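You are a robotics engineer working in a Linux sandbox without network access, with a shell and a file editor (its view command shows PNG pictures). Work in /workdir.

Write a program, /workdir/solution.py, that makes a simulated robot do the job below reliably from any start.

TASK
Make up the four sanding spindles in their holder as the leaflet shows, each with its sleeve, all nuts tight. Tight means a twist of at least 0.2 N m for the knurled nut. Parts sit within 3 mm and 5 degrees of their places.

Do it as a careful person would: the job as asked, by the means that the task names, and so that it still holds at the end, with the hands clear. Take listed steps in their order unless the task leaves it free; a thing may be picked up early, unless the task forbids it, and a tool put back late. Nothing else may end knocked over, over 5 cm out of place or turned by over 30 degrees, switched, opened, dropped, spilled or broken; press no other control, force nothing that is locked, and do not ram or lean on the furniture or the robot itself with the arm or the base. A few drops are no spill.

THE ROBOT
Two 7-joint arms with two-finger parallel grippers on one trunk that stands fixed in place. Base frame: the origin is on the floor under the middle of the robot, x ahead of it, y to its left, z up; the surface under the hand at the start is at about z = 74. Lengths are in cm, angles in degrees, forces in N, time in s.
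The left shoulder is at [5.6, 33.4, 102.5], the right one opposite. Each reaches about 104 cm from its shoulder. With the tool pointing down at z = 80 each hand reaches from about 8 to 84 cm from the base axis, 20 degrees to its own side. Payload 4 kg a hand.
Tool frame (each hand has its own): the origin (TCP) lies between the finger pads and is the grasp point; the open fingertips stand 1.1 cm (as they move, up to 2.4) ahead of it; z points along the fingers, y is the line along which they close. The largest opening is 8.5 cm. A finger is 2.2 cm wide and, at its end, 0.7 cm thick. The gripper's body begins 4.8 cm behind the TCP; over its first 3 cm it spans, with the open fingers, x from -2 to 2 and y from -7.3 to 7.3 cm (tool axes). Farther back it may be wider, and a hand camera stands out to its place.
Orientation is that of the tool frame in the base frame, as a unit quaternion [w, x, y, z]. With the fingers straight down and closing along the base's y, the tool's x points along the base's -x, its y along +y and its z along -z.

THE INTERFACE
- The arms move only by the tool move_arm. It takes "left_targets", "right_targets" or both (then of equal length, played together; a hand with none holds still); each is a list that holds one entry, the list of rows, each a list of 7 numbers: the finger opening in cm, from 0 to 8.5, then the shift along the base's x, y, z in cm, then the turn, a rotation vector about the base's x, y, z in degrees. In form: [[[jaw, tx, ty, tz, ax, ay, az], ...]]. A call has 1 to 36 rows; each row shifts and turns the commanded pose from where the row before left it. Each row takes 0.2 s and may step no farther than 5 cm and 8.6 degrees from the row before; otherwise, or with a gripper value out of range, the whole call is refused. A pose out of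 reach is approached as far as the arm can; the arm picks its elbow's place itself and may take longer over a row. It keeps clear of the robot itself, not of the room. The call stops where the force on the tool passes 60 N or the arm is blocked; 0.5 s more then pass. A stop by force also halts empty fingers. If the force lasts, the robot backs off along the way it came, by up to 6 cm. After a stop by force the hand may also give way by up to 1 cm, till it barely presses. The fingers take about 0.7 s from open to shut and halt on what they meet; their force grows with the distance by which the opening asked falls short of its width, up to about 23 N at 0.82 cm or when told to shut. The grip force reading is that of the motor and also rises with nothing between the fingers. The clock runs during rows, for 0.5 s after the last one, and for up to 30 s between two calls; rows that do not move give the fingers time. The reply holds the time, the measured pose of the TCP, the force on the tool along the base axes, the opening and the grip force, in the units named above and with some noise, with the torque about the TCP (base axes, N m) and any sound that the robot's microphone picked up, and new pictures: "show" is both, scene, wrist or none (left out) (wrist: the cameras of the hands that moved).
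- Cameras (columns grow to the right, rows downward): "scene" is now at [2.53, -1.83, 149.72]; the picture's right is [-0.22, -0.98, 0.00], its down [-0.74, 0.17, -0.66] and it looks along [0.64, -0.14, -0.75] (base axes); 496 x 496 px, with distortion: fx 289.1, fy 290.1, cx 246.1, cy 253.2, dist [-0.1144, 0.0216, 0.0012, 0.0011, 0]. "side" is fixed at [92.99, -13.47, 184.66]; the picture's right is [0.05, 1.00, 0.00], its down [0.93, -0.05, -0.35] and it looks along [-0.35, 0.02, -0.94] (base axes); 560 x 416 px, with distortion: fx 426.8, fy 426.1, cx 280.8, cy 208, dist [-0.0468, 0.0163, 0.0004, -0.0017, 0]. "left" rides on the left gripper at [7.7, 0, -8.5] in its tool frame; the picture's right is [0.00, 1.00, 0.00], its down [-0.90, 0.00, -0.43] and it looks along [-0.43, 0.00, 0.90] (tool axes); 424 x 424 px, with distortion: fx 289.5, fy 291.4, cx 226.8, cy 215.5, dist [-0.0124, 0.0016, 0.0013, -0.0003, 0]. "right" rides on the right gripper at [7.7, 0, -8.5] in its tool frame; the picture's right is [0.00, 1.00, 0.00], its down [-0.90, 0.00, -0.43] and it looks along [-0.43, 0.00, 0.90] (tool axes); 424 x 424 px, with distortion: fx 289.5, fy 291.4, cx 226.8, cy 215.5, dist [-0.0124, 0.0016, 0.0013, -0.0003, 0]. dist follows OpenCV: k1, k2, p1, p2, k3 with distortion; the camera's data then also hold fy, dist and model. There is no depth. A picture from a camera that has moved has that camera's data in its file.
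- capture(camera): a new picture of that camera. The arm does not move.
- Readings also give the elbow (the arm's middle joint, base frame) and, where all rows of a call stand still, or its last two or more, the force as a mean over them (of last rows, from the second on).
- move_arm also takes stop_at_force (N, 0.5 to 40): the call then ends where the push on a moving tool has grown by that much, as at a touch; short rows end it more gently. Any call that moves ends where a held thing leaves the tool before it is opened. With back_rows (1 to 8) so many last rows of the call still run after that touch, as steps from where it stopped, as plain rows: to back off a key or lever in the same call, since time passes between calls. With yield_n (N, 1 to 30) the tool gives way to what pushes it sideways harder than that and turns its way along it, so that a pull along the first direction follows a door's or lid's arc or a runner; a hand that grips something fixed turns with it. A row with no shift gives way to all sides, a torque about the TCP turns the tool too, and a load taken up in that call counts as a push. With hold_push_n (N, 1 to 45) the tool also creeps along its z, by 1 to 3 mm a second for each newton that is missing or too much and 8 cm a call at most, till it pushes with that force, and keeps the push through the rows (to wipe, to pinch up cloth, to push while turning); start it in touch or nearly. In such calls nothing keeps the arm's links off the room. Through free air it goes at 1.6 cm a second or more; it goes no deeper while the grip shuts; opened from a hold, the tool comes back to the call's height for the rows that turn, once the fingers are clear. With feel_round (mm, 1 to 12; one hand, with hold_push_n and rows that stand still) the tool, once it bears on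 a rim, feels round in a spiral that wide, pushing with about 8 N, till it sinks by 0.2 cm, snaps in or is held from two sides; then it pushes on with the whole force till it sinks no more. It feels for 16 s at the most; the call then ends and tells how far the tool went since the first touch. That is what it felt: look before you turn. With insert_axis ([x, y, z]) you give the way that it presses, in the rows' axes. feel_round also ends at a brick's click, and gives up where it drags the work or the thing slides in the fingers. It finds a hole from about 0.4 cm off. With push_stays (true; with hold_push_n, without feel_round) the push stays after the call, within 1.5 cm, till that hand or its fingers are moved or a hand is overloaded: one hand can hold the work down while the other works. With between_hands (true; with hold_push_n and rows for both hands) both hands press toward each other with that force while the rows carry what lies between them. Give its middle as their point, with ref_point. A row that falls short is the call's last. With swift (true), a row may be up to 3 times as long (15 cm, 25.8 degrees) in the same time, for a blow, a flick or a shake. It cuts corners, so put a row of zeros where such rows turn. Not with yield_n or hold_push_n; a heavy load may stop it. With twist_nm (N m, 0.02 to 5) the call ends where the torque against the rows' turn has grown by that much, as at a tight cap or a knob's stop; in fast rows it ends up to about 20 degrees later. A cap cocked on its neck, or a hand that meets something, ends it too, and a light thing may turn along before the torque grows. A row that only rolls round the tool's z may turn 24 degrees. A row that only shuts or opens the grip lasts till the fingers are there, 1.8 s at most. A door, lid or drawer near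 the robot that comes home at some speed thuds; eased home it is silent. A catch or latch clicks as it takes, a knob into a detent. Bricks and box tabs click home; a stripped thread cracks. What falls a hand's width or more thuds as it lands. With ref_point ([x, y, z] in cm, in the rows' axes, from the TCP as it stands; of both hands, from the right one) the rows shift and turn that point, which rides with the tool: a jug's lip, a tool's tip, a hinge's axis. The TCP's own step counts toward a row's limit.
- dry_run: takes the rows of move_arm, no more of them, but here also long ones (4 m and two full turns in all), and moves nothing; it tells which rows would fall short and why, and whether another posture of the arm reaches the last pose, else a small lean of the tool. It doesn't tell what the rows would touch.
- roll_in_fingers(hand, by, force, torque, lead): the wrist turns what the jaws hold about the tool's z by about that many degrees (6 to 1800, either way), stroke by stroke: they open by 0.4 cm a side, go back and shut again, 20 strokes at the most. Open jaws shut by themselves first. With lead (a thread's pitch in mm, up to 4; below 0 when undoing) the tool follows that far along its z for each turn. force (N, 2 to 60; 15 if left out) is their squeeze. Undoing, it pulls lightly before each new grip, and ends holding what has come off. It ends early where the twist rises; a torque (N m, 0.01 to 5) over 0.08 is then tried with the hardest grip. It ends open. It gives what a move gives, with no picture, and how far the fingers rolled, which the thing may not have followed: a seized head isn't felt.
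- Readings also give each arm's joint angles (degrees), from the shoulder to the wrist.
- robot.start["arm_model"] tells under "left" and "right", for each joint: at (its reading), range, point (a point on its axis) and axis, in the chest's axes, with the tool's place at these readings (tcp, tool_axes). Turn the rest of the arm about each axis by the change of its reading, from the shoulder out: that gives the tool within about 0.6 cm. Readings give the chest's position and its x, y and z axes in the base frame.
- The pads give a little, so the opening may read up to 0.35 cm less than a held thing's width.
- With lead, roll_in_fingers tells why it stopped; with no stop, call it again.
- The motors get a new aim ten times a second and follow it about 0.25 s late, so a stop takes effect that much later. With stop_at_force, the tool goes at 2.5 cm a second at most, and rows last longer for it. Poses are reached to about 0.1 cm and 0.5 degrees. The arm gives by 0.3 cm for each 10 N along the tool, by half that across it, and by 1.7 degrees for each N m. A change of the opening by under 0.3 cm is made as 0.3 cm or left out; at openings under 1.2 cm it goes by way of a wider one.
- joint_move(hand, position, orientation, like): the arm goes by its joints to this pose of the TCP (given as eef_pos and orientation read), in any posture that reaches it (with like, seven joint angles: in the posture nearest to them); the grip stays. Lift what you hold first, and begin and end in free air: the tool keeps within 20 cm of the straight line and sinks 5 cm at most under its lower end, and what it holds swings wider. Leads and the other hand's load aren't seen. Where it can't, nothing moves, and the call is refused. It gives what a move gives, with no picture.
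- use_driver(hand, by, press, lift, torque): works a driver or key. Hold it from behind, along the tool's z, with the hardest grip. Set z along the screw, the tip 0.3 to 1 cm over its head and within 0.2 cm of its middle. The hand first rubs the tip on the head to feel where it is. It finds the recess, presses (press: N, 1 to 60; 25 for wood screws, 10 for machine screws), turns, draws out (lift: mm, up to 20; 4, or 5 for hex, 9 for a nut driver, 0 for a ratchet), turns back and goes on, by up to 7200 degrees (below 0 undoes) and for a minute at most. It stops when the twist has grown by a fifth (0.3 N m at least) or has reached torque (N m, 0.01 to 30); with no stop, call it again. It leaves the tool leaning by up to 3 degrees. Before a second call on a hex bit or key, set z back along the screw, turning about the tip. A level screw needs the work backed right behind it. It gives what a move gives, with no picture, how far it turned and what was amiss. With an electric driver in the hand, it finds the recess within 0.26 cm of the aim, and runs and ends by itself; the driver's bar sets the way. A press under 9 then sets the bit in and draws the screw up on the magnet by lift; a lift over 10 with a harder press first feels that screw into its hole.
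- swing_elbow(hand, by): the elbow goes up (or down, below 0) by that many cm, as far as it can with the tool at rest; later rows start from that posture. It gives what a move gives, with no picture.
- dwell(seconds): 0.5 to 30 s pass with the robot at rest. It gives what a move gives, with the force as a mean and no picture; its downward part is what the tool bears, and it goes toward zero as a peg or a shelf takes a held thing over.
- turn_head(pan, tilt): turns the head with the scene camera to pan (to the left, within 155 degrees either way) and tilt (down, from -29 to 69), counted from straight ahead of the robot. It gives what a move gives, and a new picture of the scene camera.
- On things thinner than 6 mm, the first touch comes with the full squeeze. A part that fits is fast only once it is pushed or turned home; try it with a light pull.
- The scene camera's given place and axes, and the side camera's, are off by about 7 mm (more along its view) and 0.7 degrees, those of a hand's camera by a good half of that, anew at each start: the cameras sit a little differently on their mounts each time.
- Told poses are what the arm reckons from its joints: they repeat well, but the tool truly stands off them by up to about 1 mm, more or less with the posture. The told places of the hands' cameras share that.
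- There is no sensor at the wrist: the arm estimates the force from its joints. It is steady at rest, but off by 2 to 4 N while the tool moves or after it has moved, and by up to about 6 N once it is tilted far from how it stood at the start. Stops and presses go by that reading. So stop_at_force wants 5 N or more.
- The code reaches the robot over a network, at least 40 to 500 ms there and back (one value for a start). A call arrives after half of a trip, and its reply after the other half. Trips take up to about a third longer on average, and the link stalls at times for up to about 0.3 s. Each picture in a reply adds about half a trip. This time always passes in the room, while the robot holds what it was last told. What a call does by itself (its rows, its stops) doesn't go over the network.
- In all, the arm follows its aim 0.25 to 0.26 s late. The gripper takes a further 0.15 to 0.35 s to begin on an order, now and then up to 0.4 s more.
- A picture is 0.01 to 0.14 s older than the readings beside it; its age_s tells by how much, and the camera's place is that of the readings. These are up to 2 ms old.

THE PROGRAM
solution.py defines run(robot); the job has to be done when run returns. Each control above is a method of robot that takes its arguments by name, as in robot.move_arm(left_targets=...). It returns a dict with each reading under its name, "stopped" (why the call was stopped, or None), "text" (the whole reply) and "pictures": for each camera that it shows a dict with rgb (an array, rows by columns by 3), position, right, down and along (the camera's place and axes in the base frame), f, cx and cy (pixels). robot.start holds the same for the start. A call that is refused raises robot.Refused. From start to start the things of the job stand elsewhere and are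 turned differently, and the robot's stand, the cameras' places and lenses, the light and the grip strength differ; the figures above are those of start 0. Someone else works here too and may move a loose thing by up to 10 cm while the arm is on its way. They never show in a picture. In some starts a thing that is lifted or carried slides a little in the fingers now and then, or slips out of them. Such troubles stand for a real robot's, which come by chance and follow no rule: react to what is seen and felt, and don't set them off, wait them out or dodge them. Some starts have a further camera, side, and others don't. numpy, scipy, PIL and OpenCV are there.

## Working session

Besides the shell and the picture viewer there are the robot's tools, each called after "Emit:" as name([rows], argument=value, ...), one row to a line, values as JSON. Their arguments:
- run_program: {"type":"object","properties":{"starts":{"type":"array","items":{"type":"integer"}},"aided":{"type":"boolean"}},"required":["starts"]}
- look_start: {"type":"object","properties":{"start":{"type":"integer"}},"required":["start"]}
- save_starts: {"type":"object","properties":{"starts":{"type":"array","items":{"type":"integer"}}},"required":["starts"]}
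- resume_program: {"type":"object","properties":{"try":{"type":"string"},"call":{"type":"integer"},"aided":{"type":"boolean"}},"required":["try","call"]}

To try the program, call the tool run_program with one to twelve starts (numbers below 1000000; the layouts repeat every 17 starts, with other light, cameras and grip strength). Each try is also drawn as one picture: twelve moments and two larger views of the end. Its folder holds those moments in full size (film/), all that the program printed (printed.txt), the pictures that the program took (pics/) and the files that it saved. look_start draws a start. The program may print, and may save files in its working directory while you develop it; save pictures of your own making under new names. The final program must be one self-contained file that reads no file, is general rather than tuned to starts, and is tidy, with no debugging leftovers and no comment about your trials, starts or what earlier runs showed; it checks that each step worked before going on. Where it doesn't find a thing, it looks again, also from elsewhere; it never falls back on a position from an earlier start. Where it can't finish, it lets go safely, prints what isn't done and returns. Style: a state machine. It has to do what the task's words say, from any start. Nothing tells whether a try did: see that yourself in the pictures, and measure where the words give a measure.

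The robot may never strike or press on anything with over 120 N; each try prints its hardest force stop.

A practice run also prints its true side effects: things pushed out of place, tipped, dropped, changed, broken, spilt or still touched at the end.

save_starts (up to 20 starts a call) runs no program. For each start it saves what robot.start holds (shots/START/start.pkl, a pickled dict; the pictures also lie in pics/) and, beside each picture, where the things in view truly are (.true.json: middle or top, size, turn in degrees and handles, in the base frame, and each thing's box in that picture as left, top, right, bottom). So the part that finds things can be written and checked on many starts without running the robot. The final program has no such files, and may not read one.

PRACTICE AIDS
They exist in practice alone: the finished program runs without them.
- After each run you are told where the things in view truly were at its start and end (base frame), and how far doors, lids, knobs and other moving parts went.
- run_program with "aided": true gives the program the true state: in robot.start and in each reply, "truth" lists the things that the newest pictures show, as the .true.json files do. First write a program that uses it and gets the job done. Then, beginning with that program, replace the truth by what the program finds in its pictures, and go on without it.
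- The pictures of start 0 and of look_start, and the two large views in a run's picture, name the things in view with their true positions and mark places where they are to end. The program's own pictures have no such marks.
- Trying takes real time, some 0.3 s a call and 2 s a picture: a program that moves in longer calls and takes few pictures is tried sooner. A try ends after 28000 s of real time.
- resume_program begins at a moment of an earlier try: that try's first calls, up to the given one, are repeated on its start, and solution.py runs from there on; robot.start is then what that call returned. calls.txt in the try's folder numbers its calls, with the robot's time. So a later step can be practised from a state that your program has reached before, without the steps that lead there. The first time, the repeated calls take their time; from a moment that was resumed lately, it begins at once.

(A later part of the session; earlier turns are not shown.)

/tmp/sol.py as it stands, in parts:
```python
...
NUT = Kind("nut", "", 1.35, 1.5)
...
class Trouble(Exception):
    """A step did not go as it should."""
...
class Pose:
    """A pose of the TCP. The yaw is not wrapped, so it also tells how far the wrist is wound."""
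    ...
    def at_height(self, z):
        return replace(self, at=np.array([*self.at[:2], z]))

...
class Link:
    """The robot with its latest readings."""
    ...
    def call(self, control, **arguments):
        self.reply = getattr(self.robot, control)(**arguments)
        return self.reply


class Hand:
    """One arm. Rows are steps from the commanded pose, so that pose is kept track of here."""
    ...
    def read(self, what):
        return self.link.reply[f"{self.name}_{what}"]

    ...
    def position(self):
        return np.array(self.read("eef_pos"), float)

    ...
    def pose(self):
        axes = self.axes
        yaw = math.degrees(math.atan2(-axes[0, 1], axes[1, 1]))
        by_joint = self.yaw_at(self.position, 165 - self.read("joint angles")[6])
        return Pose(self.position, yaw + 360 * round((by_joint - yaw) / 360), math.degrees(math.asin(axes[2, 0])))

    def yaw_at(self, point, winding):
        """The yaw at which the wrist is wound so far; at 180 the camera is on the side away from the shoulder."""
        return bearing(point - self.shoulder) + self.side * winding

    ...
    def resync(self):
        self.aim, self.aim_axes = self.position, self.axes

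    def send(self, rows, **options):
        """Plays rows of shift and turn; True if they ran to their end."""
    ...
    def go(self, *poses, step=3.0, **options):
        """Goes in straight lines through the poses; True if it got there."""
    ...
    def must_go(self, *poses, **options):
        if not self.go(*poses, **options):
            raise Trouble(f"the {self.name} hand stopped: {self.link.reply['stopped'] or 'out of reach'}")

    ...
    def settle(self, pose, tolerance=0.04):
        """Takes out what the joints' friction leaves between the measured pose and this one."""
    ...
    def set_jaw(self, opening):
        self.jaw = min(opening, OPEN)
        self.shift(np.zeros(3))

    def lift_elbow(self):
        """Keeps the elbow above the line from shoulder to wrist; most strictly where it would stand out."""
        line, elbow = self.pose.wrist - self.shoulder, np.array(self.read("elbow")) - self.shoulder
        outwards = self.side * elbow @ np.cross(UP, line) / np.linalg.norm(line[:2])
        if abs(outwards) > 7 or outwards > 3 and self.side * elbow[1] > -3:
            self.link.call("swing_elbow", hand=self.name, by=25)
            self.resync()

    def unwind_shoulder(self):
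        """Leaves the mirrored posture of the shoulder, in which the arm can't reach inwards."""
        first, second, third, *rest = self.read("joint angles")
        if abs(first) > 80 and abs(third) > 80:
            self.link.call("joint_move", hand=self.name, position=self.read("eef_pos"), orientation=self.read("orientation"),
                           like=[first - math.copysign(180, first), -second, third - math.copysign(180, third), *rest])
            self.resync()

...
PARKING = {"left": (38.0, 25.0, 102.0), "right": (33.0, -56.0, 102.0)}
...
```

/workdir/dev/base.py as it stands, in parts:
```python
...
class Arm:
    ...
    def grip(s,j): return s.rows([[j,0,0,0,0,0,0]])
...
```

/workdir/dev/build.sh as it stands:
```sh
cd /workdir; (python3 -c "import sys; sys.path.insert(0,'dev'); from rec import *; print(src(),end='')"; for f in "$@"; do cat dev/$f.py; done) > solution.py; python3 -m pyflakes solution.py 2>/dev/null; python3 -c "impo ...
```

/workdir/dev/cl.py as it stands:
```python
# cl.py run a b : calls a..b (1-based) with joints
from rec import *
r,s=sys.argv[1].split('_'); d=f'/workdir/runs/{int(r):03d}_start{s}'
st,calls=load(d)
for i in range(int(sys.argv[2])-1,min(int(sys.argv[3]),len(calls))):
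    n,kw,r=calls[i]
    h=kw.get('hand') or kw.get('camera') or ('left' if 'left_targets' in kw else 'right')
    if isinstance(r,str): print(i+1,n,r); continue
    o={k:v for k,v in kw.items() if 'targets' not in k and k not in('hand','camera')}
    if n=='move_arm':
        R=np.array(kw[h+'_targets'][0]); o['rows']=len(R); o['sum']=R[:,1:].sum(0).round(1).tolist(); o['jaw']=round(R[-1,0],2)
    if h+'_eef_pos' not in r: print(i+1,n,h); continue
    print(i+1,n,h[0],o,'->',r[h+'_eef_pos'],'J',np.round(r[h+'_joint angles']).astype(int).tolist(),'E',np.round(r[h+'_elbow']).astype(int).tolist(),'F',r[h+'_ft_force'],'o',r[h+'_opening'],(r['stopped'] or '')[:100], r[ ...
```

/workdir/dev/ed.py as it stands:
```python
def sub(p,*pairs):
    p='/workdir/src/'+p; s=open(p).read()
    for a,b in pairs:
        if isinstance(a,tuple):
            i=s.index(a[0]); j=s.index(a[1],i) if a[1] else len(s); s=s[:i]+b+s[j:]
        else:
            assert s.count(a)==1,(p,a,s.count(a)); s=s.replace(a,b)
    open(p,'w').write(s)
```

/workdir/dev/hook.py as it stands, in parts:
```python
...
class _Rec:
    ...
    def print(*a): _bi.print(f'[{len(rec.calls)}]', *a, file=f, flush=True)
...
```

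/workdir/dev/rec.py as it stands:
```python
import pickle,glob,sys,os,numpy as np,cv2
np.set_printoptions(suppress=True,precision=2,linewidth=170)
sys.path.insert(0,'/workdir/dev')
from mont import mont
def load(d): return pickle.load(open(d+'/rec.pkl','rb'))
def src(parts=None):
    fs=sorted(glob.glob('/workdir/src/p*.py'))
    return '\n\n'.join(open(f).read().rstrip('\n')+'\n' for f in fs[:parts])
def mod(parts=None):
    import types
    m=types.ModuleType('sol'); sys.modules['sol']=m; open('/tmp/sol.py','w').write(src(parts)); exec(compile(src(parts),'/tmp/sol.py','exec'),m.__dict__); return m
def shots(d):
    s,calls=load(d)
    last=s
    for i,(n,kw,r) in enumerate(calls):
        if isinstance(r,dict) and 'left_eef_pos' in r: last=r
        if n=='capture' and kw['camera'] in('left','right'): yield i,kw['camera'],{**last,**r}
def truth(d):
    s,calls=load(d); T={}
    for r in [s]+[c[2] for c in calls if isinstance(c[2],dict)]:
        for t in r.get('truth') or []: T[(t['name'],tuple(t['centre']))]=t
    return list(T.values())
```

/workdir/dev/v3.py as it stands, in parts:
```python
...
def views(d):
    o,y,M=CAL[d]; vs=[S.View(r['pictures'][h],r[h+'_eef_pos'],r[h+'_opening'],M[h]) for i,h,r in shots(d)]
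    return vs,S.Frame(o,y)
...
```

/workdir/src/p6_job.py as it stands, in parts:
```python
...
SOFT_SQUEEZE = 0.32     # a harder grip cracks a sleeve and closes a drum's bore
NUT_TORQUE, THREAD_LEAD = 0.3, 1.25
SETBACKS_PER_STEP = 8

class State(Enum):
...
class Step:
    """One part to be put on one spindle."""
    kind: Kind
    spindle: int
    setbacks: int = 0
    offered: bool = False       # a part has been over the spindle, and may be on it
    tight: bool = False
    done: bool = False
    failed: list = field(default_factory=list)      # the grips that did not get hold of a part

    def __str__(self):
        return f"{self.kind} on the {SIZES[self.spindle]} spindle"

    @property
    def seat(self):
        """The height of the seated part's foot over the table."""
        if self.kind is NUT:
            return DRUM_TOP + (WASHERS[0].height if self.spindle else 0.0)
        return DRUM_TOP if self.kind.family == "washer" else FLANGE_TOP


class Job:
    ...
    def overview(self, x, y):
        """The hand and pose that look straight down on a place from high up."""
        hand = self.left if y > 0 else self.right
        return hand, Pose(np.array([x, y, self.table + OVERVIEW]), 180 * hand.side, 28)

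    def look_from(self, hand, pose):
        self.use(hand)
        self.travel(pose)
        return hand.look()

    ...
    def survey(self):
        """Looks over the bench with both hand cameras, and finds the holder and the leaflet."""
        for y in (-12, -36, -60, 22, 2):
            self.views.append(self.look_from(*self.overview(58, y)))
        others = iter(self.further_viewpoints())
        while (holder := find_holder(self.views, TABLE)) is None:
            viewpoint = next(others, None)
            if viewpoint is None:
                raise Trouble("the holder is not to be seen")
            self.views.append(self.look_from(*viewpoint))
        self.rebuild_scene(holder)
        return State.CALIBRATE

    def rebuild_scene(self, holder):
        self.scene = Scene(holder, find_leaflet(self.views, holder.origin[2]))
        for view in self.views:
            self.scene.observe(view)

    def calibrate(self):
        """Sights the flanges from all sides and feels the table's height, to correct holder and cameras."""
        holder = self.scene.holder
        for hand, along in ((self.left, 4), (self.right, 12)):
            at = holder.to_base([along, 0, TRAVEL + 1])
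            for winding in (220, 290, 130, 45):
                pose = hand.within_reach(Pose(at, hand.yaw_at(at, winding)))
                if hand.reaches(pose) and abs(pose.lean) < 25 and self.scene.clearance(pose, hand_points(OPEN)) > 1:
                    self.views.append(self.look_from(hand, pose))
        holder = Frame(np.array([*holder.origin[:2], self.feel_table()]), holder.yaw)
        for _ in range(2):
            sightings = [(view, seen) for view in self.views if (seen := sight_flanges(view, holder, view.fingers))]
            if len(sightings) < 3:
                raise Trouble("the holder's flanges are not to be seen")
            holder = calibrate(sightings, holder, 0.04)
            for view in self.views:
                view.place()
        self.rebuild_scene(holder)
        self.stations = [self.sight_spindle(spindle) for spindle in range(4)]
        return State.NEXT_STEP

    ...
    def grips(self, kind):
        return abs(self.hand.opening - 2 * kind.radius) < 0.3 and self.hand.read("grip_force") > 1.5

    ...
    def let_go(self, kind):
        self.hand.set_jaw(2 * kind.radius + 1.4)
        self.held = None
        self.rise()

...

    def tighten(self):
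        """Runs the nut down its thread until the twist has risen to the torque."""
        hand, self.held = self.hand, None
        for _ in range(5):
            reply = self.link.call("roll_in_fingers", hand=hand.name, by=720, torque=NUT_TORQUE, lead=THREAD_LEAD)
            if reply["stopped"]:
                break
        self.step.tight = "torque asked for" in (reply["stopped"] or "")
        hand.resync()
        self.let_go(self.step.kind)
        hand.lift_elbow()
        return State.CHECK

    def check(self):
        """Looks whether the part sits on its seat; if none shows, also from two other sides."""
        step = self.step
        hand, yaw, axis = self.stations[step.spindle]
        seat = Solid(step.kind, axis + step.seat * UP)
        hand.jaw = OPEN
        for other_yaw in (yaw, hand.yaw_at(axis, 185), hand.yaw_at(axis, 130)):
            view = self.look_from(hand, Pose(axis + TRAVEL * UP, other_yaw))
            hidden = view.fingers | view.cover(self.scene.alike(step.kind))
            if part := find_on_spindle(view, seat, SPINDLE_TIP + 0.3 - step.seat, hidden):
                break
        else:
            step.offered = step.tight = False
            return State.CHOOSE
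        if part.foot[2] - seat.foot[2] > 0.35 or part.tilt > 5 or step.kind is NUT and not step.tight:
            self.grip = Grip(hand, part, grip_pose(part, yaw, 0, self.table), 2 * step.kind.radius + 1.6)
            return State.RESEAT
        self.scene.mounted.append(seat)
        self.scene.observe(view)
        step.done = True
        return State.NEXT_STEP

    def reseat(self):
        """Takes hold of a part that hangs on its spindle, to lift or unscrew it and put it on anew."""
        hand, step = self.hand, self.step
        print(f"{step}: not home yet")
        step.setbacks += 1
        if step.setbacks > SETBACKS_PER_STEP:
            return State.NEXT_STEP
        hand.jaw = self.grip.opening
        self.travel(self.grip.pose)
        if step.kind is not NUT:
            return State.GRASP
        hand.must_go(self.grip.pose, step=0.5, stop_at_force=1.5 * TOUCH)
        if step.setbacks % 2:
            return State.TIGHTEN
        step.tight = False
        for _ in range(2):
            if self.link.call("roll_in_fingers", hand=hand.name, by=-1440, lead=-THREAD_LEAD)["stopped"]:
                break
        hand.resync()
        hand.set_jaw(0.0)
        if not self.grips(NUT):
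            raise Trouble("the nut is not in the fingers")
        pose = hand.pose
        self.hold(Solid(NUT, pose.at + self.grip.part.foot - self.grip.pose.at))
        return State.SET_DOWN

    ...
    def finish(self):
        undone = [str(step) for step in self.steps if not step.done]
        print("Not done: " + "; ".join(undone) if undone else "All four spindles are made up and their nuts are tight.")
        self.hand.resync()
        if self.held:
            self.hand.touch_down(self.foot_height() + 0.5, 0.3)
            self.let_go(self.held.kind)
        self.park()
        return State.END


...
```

```bash
cd /workdir; python3 - <<'E'
import sys; sys.path.insert(0,'dev')
from ed import sub
sub('p6_job.py',
('NUT_TORQUE, THREAD_LEAD = 0.3, 1.25\n','TIGHT = 0.2             # N m\nTHREAD_LEAD = 1.25      # mm\n'),
('    tight: bool = False\n','    twist: float = 0.0          # to which a nut was tightened\n'),
(('    def tighten(self):','    def check(self):'),'''    def tighten(self):
        """Runs the nut down its thread until it has twice in a row withstood the twist, then turns it home."""
        hand, self.held = self.hand, None
        self.step.twist, stops = 0.0, 0
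        for _ in range(8):
            reply = self.link.call("roll_in_fingers", hand=hand.name, by=90 if stops else 720, torque=TIGHT, lead=THREAD_LEAD)
            hand.resync()
            stops = stops + 1 if "torque asked for" in (reply["stopped"] or "") else 0
            if stops == 2:
                self.step.twist = self.turn_home()
                break
        self.let_go(NUT)
        hand.lift_elbow()
        return State.CHECK

    def turn_home(self):
        """Turns the seated nut on with the hardest grip, till the fingers slide round its knurl; gives the twist.

        The fingers open while they still turn, because the least turn back would loosen the nut.
        """
        hand, axis = self.hand, self.stations[self.step.spindle][2]
        at, yaw, twists = np.array([*axis[:2], hand.position[2]]), hand.yaw_at(axis, 170), []
        hand.jaw = 2 * NUT.radius + 1.4
        hand.must_go(Pose(at, yaw + 60))
        hand.settle(Pose(at, yaw + 60))
        hand.set_jaw(0.0)
        if not self.grips(NUT):
            raise Trouble("the nut is not in the fingers")
        for rows in [[np.r_[0, 0, 0, 0, 0, -8]] * 8] + [[np.r_[0, 0, 0, 0, 0, -3]]] * 20:
            hand.send(rows)
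            twists.append(hand.read("moment")[2])
        hand.jaw = 2 * NUT.radius + 1.4
        hand.send([np.r_[0, 0, 0, 0, 0, -2]] * 6)
        return max(twists)

'''),
('            step.offered = step.tight = False\n','            step.offered, step.twist = False, 0.0\n'),
('''        if part.foot[2] - seat.foot[2] > 0.35 or part.tilt > 5 or step.kind is NUT and not step.tight:
''','''        seated = part.foot[2] - seat.foot[2] < 0.3 and part.tilt < 5
        if not seated or step.kind is NUT and step.twist < TIGHT:
'''),
('''        if step.setbacks % 2:
            return State.TIGHTEN
        step.tight = False
''','''        if step.setbacks % 2 or self.grip.part.foot[2] < self.table + step.seat + 0.2:
            return State.TIGHTEN
        step.twist = 0.0
'''),
)
E
grep -h 'on spindle' runs/010*/log.txt | sed 's/\[/ /g;s/\]/ /g' | awk '$4!="None"{print $6}' | sort -n | awk '{a[NR]=$1} END{print NR,a[1],a[int(NR/20)],a[int(NR/2)],a[int(NR*0.95)],a[NR-3],a[NR-2],a[NR-1],a[NR]}'; grep -h 'on spindle' runs/010*/log.txt | grep -v 'tilt 0' | head -20; cat src/p2_find.py
```

```text
149 -0.25 -0.17 -0.03 0.07 0.11 0.12 0.13 0.14
[431]    on spindle [0.01 0.04 0.01] tilt 2 s0.94 v1.00
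[496]    on spindle None
# ---------------------------------------------------------------- finding things in pictures

MAP_LOW, MAP_HIGH = np.array([15.0, -100.0]), np.array([110.0, 60.0])


@dataclass
class Frame:
    """A place on the table and a direction: `origin` lies on the table top, x points along `yaw`."""
    origin: np.ndarray
    yaw: float

    def to_base(self, points):
        return self.origin + np.asarray(points, float) @ turn("z", self.yaw).T

    def from_base(self, points):
        return (np.asarray(points, float) - self.origin) @ turn("z", self.yaw)


def match_pattern(views, masks, z, pattern, size, widest_turn):
    """Best place and turn of a level pattern at height z in the views, with its score of up to 1.

    `masks(view)` gives boolean images; `pattern(u, v)` gives as many images of weights.
    """
    cell = 0.33
    grid = level_grid(MAP_LOW, MAP_HIGH, cell, z)
    flats = np.array([view.lay_flat([~view.fingers, *(m & ~view.fingers for m in masks(view))], grid)
                      for view in views]).sum(0)
    half = int(size / cell)
    layers = [np.pad(layer / np.maximum(flats[0], 1), half) for layer in flats[1:]]
    offsets = np.mgrid[-half:half + 1, -half:half + 1] * cell

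    def attempt(yaw):
        c, s, _ = heading(yaw)
        weights = pattern(c * offsets[0] + s * offsets[1], c * offsets[1] - s * offsets[0])
        score = sum(cv2.matchTemplate(layer, np.float32(w), cv2.TM_CCORR) for layer, w in zip(layers, weights))
        best = np.unravel_index(score.argmax(), score.shape)
        return score[best] / sum(w[w > 0].sum() for w in weights), yaw, best

    _, rough, _ = max(attempt(yaw) for yaw in range(-widest_turn, widest_turn, 5))
    score, yaw, best = max(attempt(yaw) for yaw in np.arange(rough - 3, rough + 3.1, 0.5))
    return Frame(grid[best].copy(), yaw), score


def find_holder(views, table):
    """The holder's frame: the origin lies under the thin spindle, x points to the large one."""
    middle = sum(HOLDER_ENDS) / 2

    def pattern(u, v):
        u = u + middle
        gap = np.min([np.hypot(u - at, v) - r for at, r in zip(SPINDLE_AT, FLANGE_RADII)], axis=0)
        block = (u > HOLDER_ENDS[0]) & (u < HOLDER_ENDS[1]) & (np.abs(v) < HOLDER_HALF_WIDTH)
        return [(block & (gap > 0)) - 2.0 * (gap < 0), 3.0 * (gap < 0) - 1.0 * (gap > 0) * (np.abs(v) < 5)]

    frame, score = match_pattern(views, lambda view: (view.wood, view.pale), table + FLANGE_TOP, pattern, 17, 180)
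    return Frame(frame.to_base([-middle, 0, -FLANGE_TOP]), frame.yaw) if score > 0.55 else None


def find_leaflet(views, table):
    """The leaflet's frame: the origin is the middle of its front edge, x points to its back."""
    def pattern(u, v):
        span = np.abs(v) < LEAFLET_HALF_WIDTH
        edge = span & (u > 0) & (u < 1.5)
        before = (u > -1.5) & (u < 0) & span
        beside = (u > -1.5) & (u < 1.0) & ~span & (np.abs(v) < LEAFLET_HALF_WIDTH + 3)
        return [1.0 * edge + 0.1 * (span & (u > 1.5) & (u < 8)) - before - beside, 0.3 * (before | beside)]

    frame, score = match_pattern(views, lambda view: (view.paper, view.table), table, pattern, 25, 50)
    return frame if score > 0.4 else None


def blobs(view, family, hidden):
    """Contours of the patches that have the colour of this family."""
    if family == "drum":
        mask = view.dark & ~grow(view.red, 1)
    elif family == "sleeve":
        mask = cv2.morphologyEx(np.uint8(view.red), cv2.MORPH_CLOSE, np.ones((3, 3))) > 0
    elif family == "nut":
        mask = view.blue | grow(view.brass, 2)
    else:
        mask = view.pale & ~grow(view.blue, 3)
    contours, _ = cv2.findContours(np.uint8(mask & ~hidden), cv2.RETR_EXTERNAL, cv2.CHAIN_APPROX_NONE)
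    contours = [c for c in contours if len(c) > 16]
    if family == "sleeve":      # the thin far rim may show with gaps
        contours += [cv2.convexHull(c) for c in contours]
    return [c[:, 0] for c in contours]


def inscribed(view, contour, low, high):
    """Feet and radii of the widest upright cylinders between two levels that fit inside a contour."""
    cell = 0.08
    shapes = [view.onto(contour, z)[:, :2] for z in (low, high)]
    start = shapes[0].min(0) - 2 * cell
    size = np.int32((shapes[0].max(0) - start) / cell) + 3
    if size.max() * cell > 45 or apart(start, view.eye) > 2 * (view.eye[2] - low):
        return []
    room = np.inf
    for shape in shapes:
        pad = 50
        canvas = np.zeros(size + 2 * pad, np.uint8)
        cv2.fillPoly(canvas, [np.int32(((shape - start) / cell + pad).round())[:, ::-1]], 1)
        room = np.minimum(room, cv2.distanceTransform(canvas, cv2.DIST_L2, 5)[pad:-pad, pad:-pad] * cell)
    room = cv2.GaussianBlur(room, (0, 0), 1)
    found = []
    for peak in sorted(np.argwhere((room > 0.45) & (room < 3.3) & (room == maximum_filter(room, 19))), key=lambda p: -room[tuple(p)]):
        foot = np.r_[start + peak * cell, low]
        if all(apart(foot, other) > radius for other, radius in found):
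            found.append((foot, room[tuple(peak)]))
    return found


def own_colour(view, solid, hidden):
    """The share of the pixels just inside the visible outline that have this part's colour."""
    _, pixels, normals = outline(view, solid.points())
    inside = (pixels - 1.75 * normals)[in_sight(view, pixels, hidden)]
    return view.sample(view.colour_of(solid.kind.family), inside).mean() if len(inside) else 0.0


def colour_fits(view, solid, hidden):
    """Whether the pixels just inside the outline look like this part, and those outside like the bench."""
    _, pixels, normals = outline(view, solid.points())
    seen = in_sight(view, pixels, hidden)
    outside = np.r_[(pixels + 5 * normals)[seen], (pixels + 12 * normals)[seen]]
    least = 0.3 if solid.kind is NUT and not solid.upright else 0.6     # blue blurs away next to brass
    return (seen.sum() >= 8 and own_colour(view, solid, hidden) > least
            and view.sample(view.table | view.wood, outside).mean() > 0.33)


def on_stand(view, washer):
    """Whether the stand's wood shows around the washer; less will do if a peg shows in its bore."""
    bore = view.project(replace(washer, grown=0.2 - washer.kind.radius).points(count=8))
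    has_peg = np.percentile(view.sample(view.warmth, bore), 75) > 0.08
    return view.sample(view.wood, view.project(washer.points(1.2))).mean() > (0.05 if has_peg else 0.18)


def collar_shows(view, nut):
    """The share of brass where the nut's collar should be."""
    collar = view.cover([replace(nut, kind=Kind("collar", "", 0.85, COLLAR)).points()])
    return (view.brass & collar).sum() / (collar.sum() + 1)


def find_upright(view, table, hidden):
    """The parts that stand upright in a picture, on the table or (washers) on their stand."""
    found = []
    for family, seat in (("drum", 0), ("sleeve", 0), ("nut", 0), ("washer", 0), ("washer", STAND_SEAT)):
        kinds, z = FAMILIES[family], table + seat
        collar = COLLAR if family == "nut" else 0.0
        for contour in blobs(view, family, hidden):
            for foot, radius in inscribed(view, contour, z + collar, z + kinds[0].height):
                solid = nearest_size(Solid(kinds[0], foot - collar * UP), radius)
                if abs(solid.grown) > 0.6:
                    continue
                solid = fit_solid(view, solid, hidden, (0.5, 0.5, 0, 0, 0, 0.5))
                solid = nearest_size(solid, solid.kind.radius + solid.grown)
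                if (abs(solid.grown) < 0.22 and solid.support > 0.65 and solid.visible > 0.55
                        and colour_fits(view, solid, hidden)
                        and (family != "washer" or on_stand(view, solid) == (seat > 0))
                        and (family != "nut" or collar_shows(view, resting(NUT, solid.foot, -UP)) < 0.2)):
                    found.append(solid)
    return distinct(found)


def overlap(one, other):
    return apart(one.middle, other.middle) < 0.8 * (one.kind.radius + other.kind.radius)


def distinct(parts):
    """Of parts that are readings of one and the same thing, the best supported."""
    kept = []
    for part in sorted(parts, key=lambda part: -part.support * part.visible ** 0.5 * part.kind.radius):
        if not any(overlap(part, other) for other in kept):
            kept.append(part)
    return kept


def fit_on_table(view, part, hidden):
    return fit_solid(view, part, hidden, (0.3, 0.3, 0, 6 if part.lying else 0, 0, 0.1), yaw=bearing(part.axis))


def find_fallen(view, kind, table, hidden):
    """The parts of this kind that lie on their sides on the table, and nuts that are upside down."""
    found, size = [], math.hypot(2 * kind.radius, kind.height)
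    shifts = level_grid((-0.9, -0.9), (1, 1), 0.15, 0).reshape(-1, 3)
    axes = [heading(yaw) for yaw in range(0, 180, 15)]
    if kind is NUT:
        axes += [-axis for axis in axes + [UP]]

    def merit(part):
        """A nut's collar must show unless it points away from the camera."""
        if part.support < 0.75 or part.visible < 0.7 or abs(part.grown) > 0.13:
            return 0.0
        brass = collar_shows(view, part) if kind is NUT else 0.0
        sight = (view.eye - part.middle) / np.linalg.norm(view.eye - part.middle)
        return part.support + brass if kind is not NUT or brass > 0.08 or sight @ part.axis > 0.3 else 0.0

    for contour in blobs(view, kind.family, hidden):
        (x, y), sides, _ = cv2.minAreaRect(np.float32(view.onto(contour, table + kind.radius)[:, :2]))
        spot = np.array([x, y, table])
        if (not 0.6 * size < math.hypot(*sides) < 2 * size or apart(spot, view.eye) > 1.5 * (view.eye[2] - table)
                or any(apart(spot, other.middle) < size / 2 for other in found)):
            continue
        fits = []
        for axis in axes:
            guess = resting(kind, spot, axis)
            fits.append(fit_on_table(view, replace(guess, foot=guess.foot + best_shift(view, [guess], hidden, shifts)), hidden))
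        best = max(fits, key=merit)
        if merit(best) and colour_fits(view, best, hidden):
            found.append(best)
    return found


def nearest_size(solid, radius):
    kind = min(FAMILIES[solid.kind.family], key=lambda k: abs(k.radius - radius))
    return replace(solid, kind=kind, grown=radius - kind.radius)


def flanges(holder):
    return [Solid(Kind("flange", size, radius, 0.0), holder.to_base([at, 0, FLANGE_TOP]))
            for size, radius, at in zip(SIZES, FLANGE_RADII, SPINDLE_AT)]


def best_shift(view, solids, hidden, shifts):
    """That one of the shifts which puts the solids' outlines on the strongest steps of contrast."""
    score = np.zeros(len(shifts))
    for solid in solids:
        spots, _, normals = outline(view, solid.points(), 40)
        pixels = view.project(spots + shifts[:, None])
        rise = np.max([view.sample(image, pixels + 2 * normals) - view.sample(image, pixels - 2 * normals)
                       for image in view.contrast(solid.kind.family)], axis=0)
        score += (np.clip(rise, -10, 40) * in_sight(view, pixels, hidden)).sum(1)
    return shifts[score.argmax()]


def sight_flanges(view, holder, hidden):
    """The pixels of the middles of those flanges that show well, by spindle."""
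    expected = flanges(holder)
    shift = best_shift(view, expected, hidden, level_grid((-1.6, -1.6), (1.65, 1.65), 0.1, 0).reshape(-1, 3))
    fits = [fit_solid(view, replace(f, foot=f.foot + shift), hidden, (0.3, 0.3, 0, 0, 0, 0.1), (4, 2, 2)) for f in expected]
    return {k: view.project(f.middle) for k, f in enumerate(fits) if f.visible > 0.8 and f.support > 0.6}


def calibrate(sightings, holder, height_slack):
    """Fits the holder's frame and the hand cameras' mounts to sightings (view, pixels of flanges).

    The mounts are corrected in place; each view may be a little off, as the arm's told pose is.
    """
    mounts = list({id(view.mount): view.mount for view, _ in sightings}.values())
    slack = np.r_[2, 2, height_slack, 3, np.tile([0.3, 0.3, 0.3, 0.35, 0.35, 0.35], len(mounts)),
                  np.full(3 * len(sightings), 0.04)]

    def unpack(x):
        x = x * slack
        split = 4 + 6 * len(mounts)
        return Frame(holder.origin + x[:3], holder.yaw + x[3]), x[4:split].reshape(-1, 6), x[split:].reshape(-1, 3)

    def misfit(x):
        frame, errors, shifts = unpack(x)
        middles = np.array([f.middle for f in flanges(frame)])
        off = []
        for (view, seen), shift in zip(sightings, shifts):
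            view.place(next(e for e, mount in zip(errors, mounts) if mount is view.mount))
            off.append((view.project(middles[list(seen)] + shift) - list(seen.values())).ravel() / 0.25)
        off = np.concatenate(off)
        return np.r_[off / (1 + (off / 2) ** 2) ** 0.25, x]

    frame, errors, _ = unpack(least_squares(misfit, np.zeros(len(slack))).x)
    for mount, error in zip(mounts, errors):
        mount[:] = error
    for view, _ in sightings:
        view.place()
    return frame


def track(view, part, hidden):
    """The part where a picture shows it close to its known place, else None."""
    fitted = fit_on_table(view, replace(part, grown=0.0), hidden)
    good = fitted.support > 0.75 and fitted.visible > 0.55 and abs(fitted.grown) < 0.13
    return fitted if good and colour_fits(view, fitted, hidden) else None


def has_gone(view, part, hidden):
    """Whether a picture shows the part's place without it."""
    seen = in_sight(view, outline(view, part.points())[1], hidden)
    return seen.mean() > 0.6 and own_colour(view, replace(part, grown=-0.15), hidden) < 0.2


def find_on_spindle(view, seat, rise, hidden):
    """The part, if it shows on its seat or up to `rise` above it."""
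    shift = best_shift(view, [seat], hidden, np.arange(0, rise, 0.1)[:, None] * UP)
    for foot, play, tilt in ((seat.foot, 0.06, 0), (seat.foot + shift, 0.2, 8)):
        part = fit_solid(view, replace(seat, foot=foot), hidden, (play, play, 0.3, tilt, tilt, 0.05))
        if part.support > 0.6 and own_colour(view, part, hidden) > 0.5:
            return part
    return None
```

```bash
cd /workdir; python3 - <<'E'
import sys; sys.path.insert(0,'dev')
from ed import sub
sub('p6_job.py',
('''        for y in (-12, -36, -60, 22, 2):
            self.views.append(self.look_from(*self.overview(58, y)))
''','''        for y in (-12, -36, -60, 22, 2):
            self.add_view(*self.overview(58, y))
'''),
('''            self.views.append(self.look_from(*viewpoint))
        self.rebuild_scene(holder)
        return State.CALIBRATE
''','''            self.add_view(*viewpoint)
        self.rebuild_scene(holder)
        return State.CALIBRATE

    def add_view(self, hand, pose):
        try:
            self.views.append(self.look_from(hand, pose))
        except Trouble as trouble:
            print(f"getting ready: one view is left out, {trouble}")
'''),
('''                    self.views.append(self.look_from(hand, pose))
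        holder''','''                    self.add_view(hand, pose)
        holder'''),
('''        print("Not done: " + "; ".join(undone) if undone else "All four spindles are made up and their nuts are tight.")
''','''        twists = ", ".join(f"{step.twist:.2f}" for step in self.steps if step.kind is NUT)
        print("Not done: " + "; ".join(undone) if undone else f"All four spindles are made up; twists felt at the nuts: {twists} N m.")
'''),
)
E
python3 dev/cl.py 10_25 340 352 | cut -c1-220; cat > dev/exp4.py <<'E'

def run(robot):
    link = Link(robot); hand = Hand(link, 'right'); hand.jaw = hand.opening
    print(hand.position, hand.pose.yaw, hand.read('joint angles'), hand.read('elbow'))
    hand.must_go(hand.pose.at_height(102))
    hand.must_go(Pose(np.array(PARKING['right']), -180)); hand.lift_elbow()
    print(hand.position, hand.pose.yaw, hand.read('joint angles'), hand.read('elbow'))
    hand.unwind_shoulder()
    print(hand.position, hand.pose.yaw, hand.read('joint angles'), hand.read('elbow'), link.reply['t'], link.reply['stopped'])
    for p in ((58, -12, 91), (58, 8, 91)):
        print(hand.go(Pose(np.array(p, float), -150))); hand.lift_elbow()
        print(hand.position, hand.pose.yaw, hand.read('joint angles'), hand.read('elbow'))
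E
sh dev/build.sh exp4
```

```text
340 capture right
341 move_arm r {'rows': 9, 'sum': [-0.1, 24.0, -0.0, -0.0, 0.0, 0.1], 'jaw': np.float64(8.5)} -> [71.95, -36.09, 106.01] J [154, -33, 143, 72, 24, 53, -11] E [27, -41, 138] F [0.9, -0.7, -0.5] o 8.53  
342 swing_elbow r {'by': 25} -> [71.97, -35.95, 106.03] J [159, -31, 153, 72, 17, 52, -6] E [27, -39, 139] F [0.1, -0.6, -0.3] o 8.53  ce: 0.1 right_joint angles: [158.7, -31.1, 153.0, 72.0, 16.7, 52.2, -6.1] right_elbow
343 capture right
344 move_arm r {'rows': 8, 'sum': [0.0, 24.0, -0.0, -0.0, 0.0, 0.1], 'jaw': np.float64(8.5)} -> [71.97, -12.08, 106.0] J [176, -44, 124, 62, 55, 70, -47] E [35, -34, 133] F [0.7, -0.1, -1.2] o 8.53  
345 swing_elbow r {'by': 25} -> [71.96, -12.08, 106.01] J [175, -44, 124, 62, 55, 70, -46] E [35, -34, 133] F [0.4, -0.1, -1.1] o 8.53  e: 0.0 right_joint angles: [175.4, -43.7, 124.0, 62.4, 54.8, 69.5, -46.5] right_elbo
346 capture right
347 move_arm r {'rows': 9, 'sum': [-21.0, -16.5, 2.0, -0.0, 14.0, 0.1], 'jaw': np.float64(8.5)} -> [50.87, -28.48, 107.98] J [128, -22, 101, 94, 29, 70, -30] E [16, -44, 142] F [0.2, 0.4, -1.4] o 8.53  
348 swing_elbow r {'by': 25} -> [50.98, -28.53, 107.98] J [136, -15, 118, 93, 18, 67, -20] E [14, -39, 143] F [0.6, 0.2, -0.5] o 8.53  : 0.1 right_joint angles: [135.7, -14.9, 118.4, 92.9, 18.2, 67.0, -19.9] right_elbow:
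349 move_arm r {'rows': 9, 'sum': [-21.0, -16.5, 2.0, 0.1, 14.0, -0.3], 'jaw': np.float64(8.5)} -> [29.96, -45.01, 109.98] J [101, 10, 142, 103, -7, 85, 41] E [6, -25, 144] F [0.8, -0.2, -0.5] o 8.53  
350 swing_elbow r {'by': 25} -> [30.0, -45.01, 109.95] J [101, 10, 141, 103, -6, 85, 41] E [6, -25, 144] F [0.7, 0.6, -1.0] o 8.53  rce: 0.1 right_joint angles: [101.0, 10.4, 141.2, 103.3, -6.4, 85.0, 41.0] right_elbow: 
351 move_arm l {'rows': 7, 'sum': [18.3, -7.8, -5.5, -1.0, -5.0, -24.6], 'jaw': np.float64(4.0)} -> [56.28, 17.17, 96.41] J [17, 30, 0, 82, 0, 63, 8] E [26, 28, 139] F [0.4, -0.9, -0.5] o 4.03  
352 move_arm l {'rows': 7, 'sum': [18.2, -7.8, -5.5, -2.9, -3.8, -24.6], 'jaw': np.float64(4.0)} -> [74.56, 9.45, 90.96] J [15, 60, -7, 33, 0, 78, 32] E [41, 24, 123] F [-0.3, 0.9, 0.1] o 4.03  
1579 solution.py
```

Emit:
resume_program(try="010_start25", call=350, aided=true)

```text
start 25: the program crashed; ended at 562 s after 1 calls; force stops 0; side effects: none; picture: runs/018_start25/film.png
truly, at the start (base frame, cm): thin sanding sleeve middle [56.1, -1.5, 76.5], turned 122.0 degrees; small sanding sleeve middle [76.5, -60.2, 76.5], turned 130.0 degrees; small rubber drum middle [73.7, -21.4, 76.5], turned 14.0 degrees; small washer middle [74.5, 9.3, 76.3], turned -98.0 degrees; medium sanding sleeve middle [38.1, -53.8, 76.5], turned 33.0 degrees; medium rubber drum middle [62.2, -48.0, 76.5], turned -38.0 degrees; medium washer middle [73.8, 3.6, 76.3], turned -98.0 degrees; large sanding sleeve middle [72.7, -35.1, 76.5], turned 81.0 degrees; large rubber drum middle [67.5, -72.3, 76.5], turned 89.0 degrees; large washer middle [75.4, 15.6, 76.3], turned -98.0 degrees; knurled nut middle [47.4, -21.9, 74.7], turned -107.0 degrees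; knurled nut middle [43.7, -13.2, 74.7], turned -39.0 degrees; knurled nut middle [57.4, 20.1, 74.7], turned -83.0 degrees; knurled nut middle [52.5, -11.9, 74.7], turned -91.0 degrees
truly, at the end (base frame, cm): thin sanding sleeve middle [62.8, -12.0, 79.7], turned 169.0 degrees; small sanding sleeve middle [62.8, -19.0, 79.7], turned -139.0 degrees; small rubber drum middle [62.8, -19.0, 79.7], turned 70.0 degrees; small washer middle [74.5, 9.3, 76.3], turned -98.0 degrees; medium sanding sleeve middle [62.8, -27.0, 79.7], turned 145.0 degrees; medium rubber drum middle [62.8, -27.0, 79.7], turned 56.0 degrees; medium washer middle [73.8, 3.6, 76.3], turned -98.0 degrees; large sanding sleeve middle [62.8, -35.8, 79.7], turned -111.0 degrees; large rubber drum middle [62.8, -35.8, 79.7], turned -171.0 degrees; large washer middle [75.4, 15.6, 76.3], turned -98.0 degrees; knurled nut middle [47.4, -21.9, 74.7], turned -107.0 degrees; knurled nut middle [43.7, -13.2, 74.7], turned -39.0 degrees; knurled nut middle [57.4, 20.1, 74.7], turned -83.0 degrees; knurled nut middle [52.5, -11.9, 74.7], turned -91.0 degrees
[ 30.   -44.99 109.93] -180.2291818957541 [101.0, 10.4, 141.2, 103.3, -6.4, 85.0, 41.0] [6.11, -24.88, 143.82]
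Traceback (most recent call last):
  File "solution.py", line 1572, in run
    hand.must_go(hand.pose.at_height(102))
    ~~~~~~~~~~~~^^^^^^^^^^^^^^^^^^^^^^^^^^
  File "solution.py", line 788, in must_go
    if not self.go(*poses, **options):
           ~~~~~~~^^^^^^^^^^^^^^^^^^^
  File "solution.py", line 785, in go
    return self.send(rows, **options)
           ~~~~~~~~~^^^^^^^^^^^^^^^^^
  File "solution.py", line 765, in send
    reply = self.link.call("move_arm", **targets, **options)
  File "solution.py", line 692, in call
    self.reply = getattr(self.robot, control)(**arguments)
                 ~~~~~~~~~~~~~~~~~~~~~~~~~~~~^^^^^^^^^^^^^
Refused: 8.53 is not a number from 0 to 8.5
```

```bash
cd /workdir; sed -i 's/; hand.jaw = hand.opening//' dev/exp4.py; sh dev/build.sh exp4; grep -n 'def turn_home\|def add_view' src/p6_job.py
```

```text
1579 solution.py
156:    def add_view(self, hand, pose):
435:    def turn_home(self):
```

Emit:
resume_program(try="010_start25", call=350, aided=true)

```text
start 25: the program ran to its end; ended at 583 s after 6 calls; force stops 0; side effects: none; picture: runs/019_start25/film.png
truly, at the start (base frame, cm): thin sanding sleeve middle [56.1, -1.5, 76.5], turned 122.0 degrees; small sanding sleeve middle [76.5, -60.2, 76.5], turned 130.0 degrees; small rubber drum middle [73.7, -21.4, 76.5], turned 14.0 degrees; small washer middle [74.5, 9.3, 76.3], turned -98.0 degrees; medium sanding sleeve middle [38.1, -53.8, 76.5], turned 33.0 degrees; medium rubber drum middle [62.2, -48.0, 76.5], turned -38.0 degrees; medium washer middle [73.8, 3.6, 76.3], turned -98.0 degrees; large sanding sleeve middle [72.7, -35.1, 76.5], turned 81.0 degrees; large rubber drum middle [67.5, -72.3, 76.5], turned 89.0 degrees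; large washer middle [75.4, 15.6, 76.3], turned -98.0 degrees; knurled nut middle [47.4, -21.9, 74.7], turned -107.0 degrees; knurled nut middle [43.7, -13.2, 74.7], turned -39.0 degrees; knurled nut middle [57.4, 20.1, 74.7], turned -83.0 degrees; knurled nut middle [52.5, -11.9, 74.7], turned -91.0 degrees
truly, at the end (base frame, cm): thin sanding sleeve middle [62.8, -12.0, 79.7], turned 169.0 degrees; small sanding sleeve middle [62.8, -19.0, 79.7], turned -139.0 degrees; small rubber drum middle [62.8, -19.0, 79.7], turned 70.0 degrees; small washer middle [74.5, 9.3, 76.3], turned -98.0 degrees; medium sanding sleeve middle [62.8, -27.0, 79.7], turned 145.0 degrees; medium rubber drum middle [62.8, -27.0, 79.7], turned 56.0 degrees; medium washer middle [73.8, 3.6, 76.3], turned -98.0 degrees; large sanding sleeve middle [62.8, -35.8, 79.7], turned -111.0 degrees; large rubber drum middle [62.8, -35.8, 79.7], turned -171.0 degrees; large washer middle [75.4, 15.6, 76.3], turned -98.0 degrees; knurled nut middle [47.4, -21.9, 74.7], turned -107.0 degrees; knurled nut middle [43.7, -13.2, 74.7], turned -39.0 degrees; knurled nut middle [57.4, 20.1, 74.7], turned -83.0 degrees; knurled nut middle [52.5, -11.9, 74.7], turned -91.0 degrees; washer stand middle [74.2, 7.2, 75.4], turned -98.0 degrees
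[ 30.   -44.99 109.93] -180.2291818957541 [101.0, 10.4, 141.2, 103.3, -6.4, 85.0, 41.0] [6.11, -24.88, 143.82]
[ 33.   -56.05 102.08] -180.1139045430428 [100.9, -9.6, 139.4, 103.5, 6.3, 69.4, 36.6] [8.9, -39.19, 144.0]
[ 33.04 -56.05 102.08] -180.00034377742728 [-75.0, 12.2, -41.4, 101.0, 8.3, 70.2, 31.5] [7.51, -41.3, 143.69] 573.7 None
True
[ 57.98 -12.    90.95] -149.87205911633671 [11.9, 41.8, -19.0, 73.2, 13.9, 66.8, -1.7] [33.41, -27.8, 133.99]
True
[58.01  7.99 90.97] -150.09296985348212 [33.2, 57.4, -16.3, 40.2, 13.7, 83.6, -13.8] [35.91, -14.09, 125.32]
```

```bash
cd /workdir; sh dev/build.sh trace hook; rm -rf dev/src_v20; cp -r src dev/src_v20; df -h /workdir | tail -1; du -sh runs
```

```text
1623 solution.py
/dev/vda        252G  3.7G   78G   5% /
2.3G	runs
```

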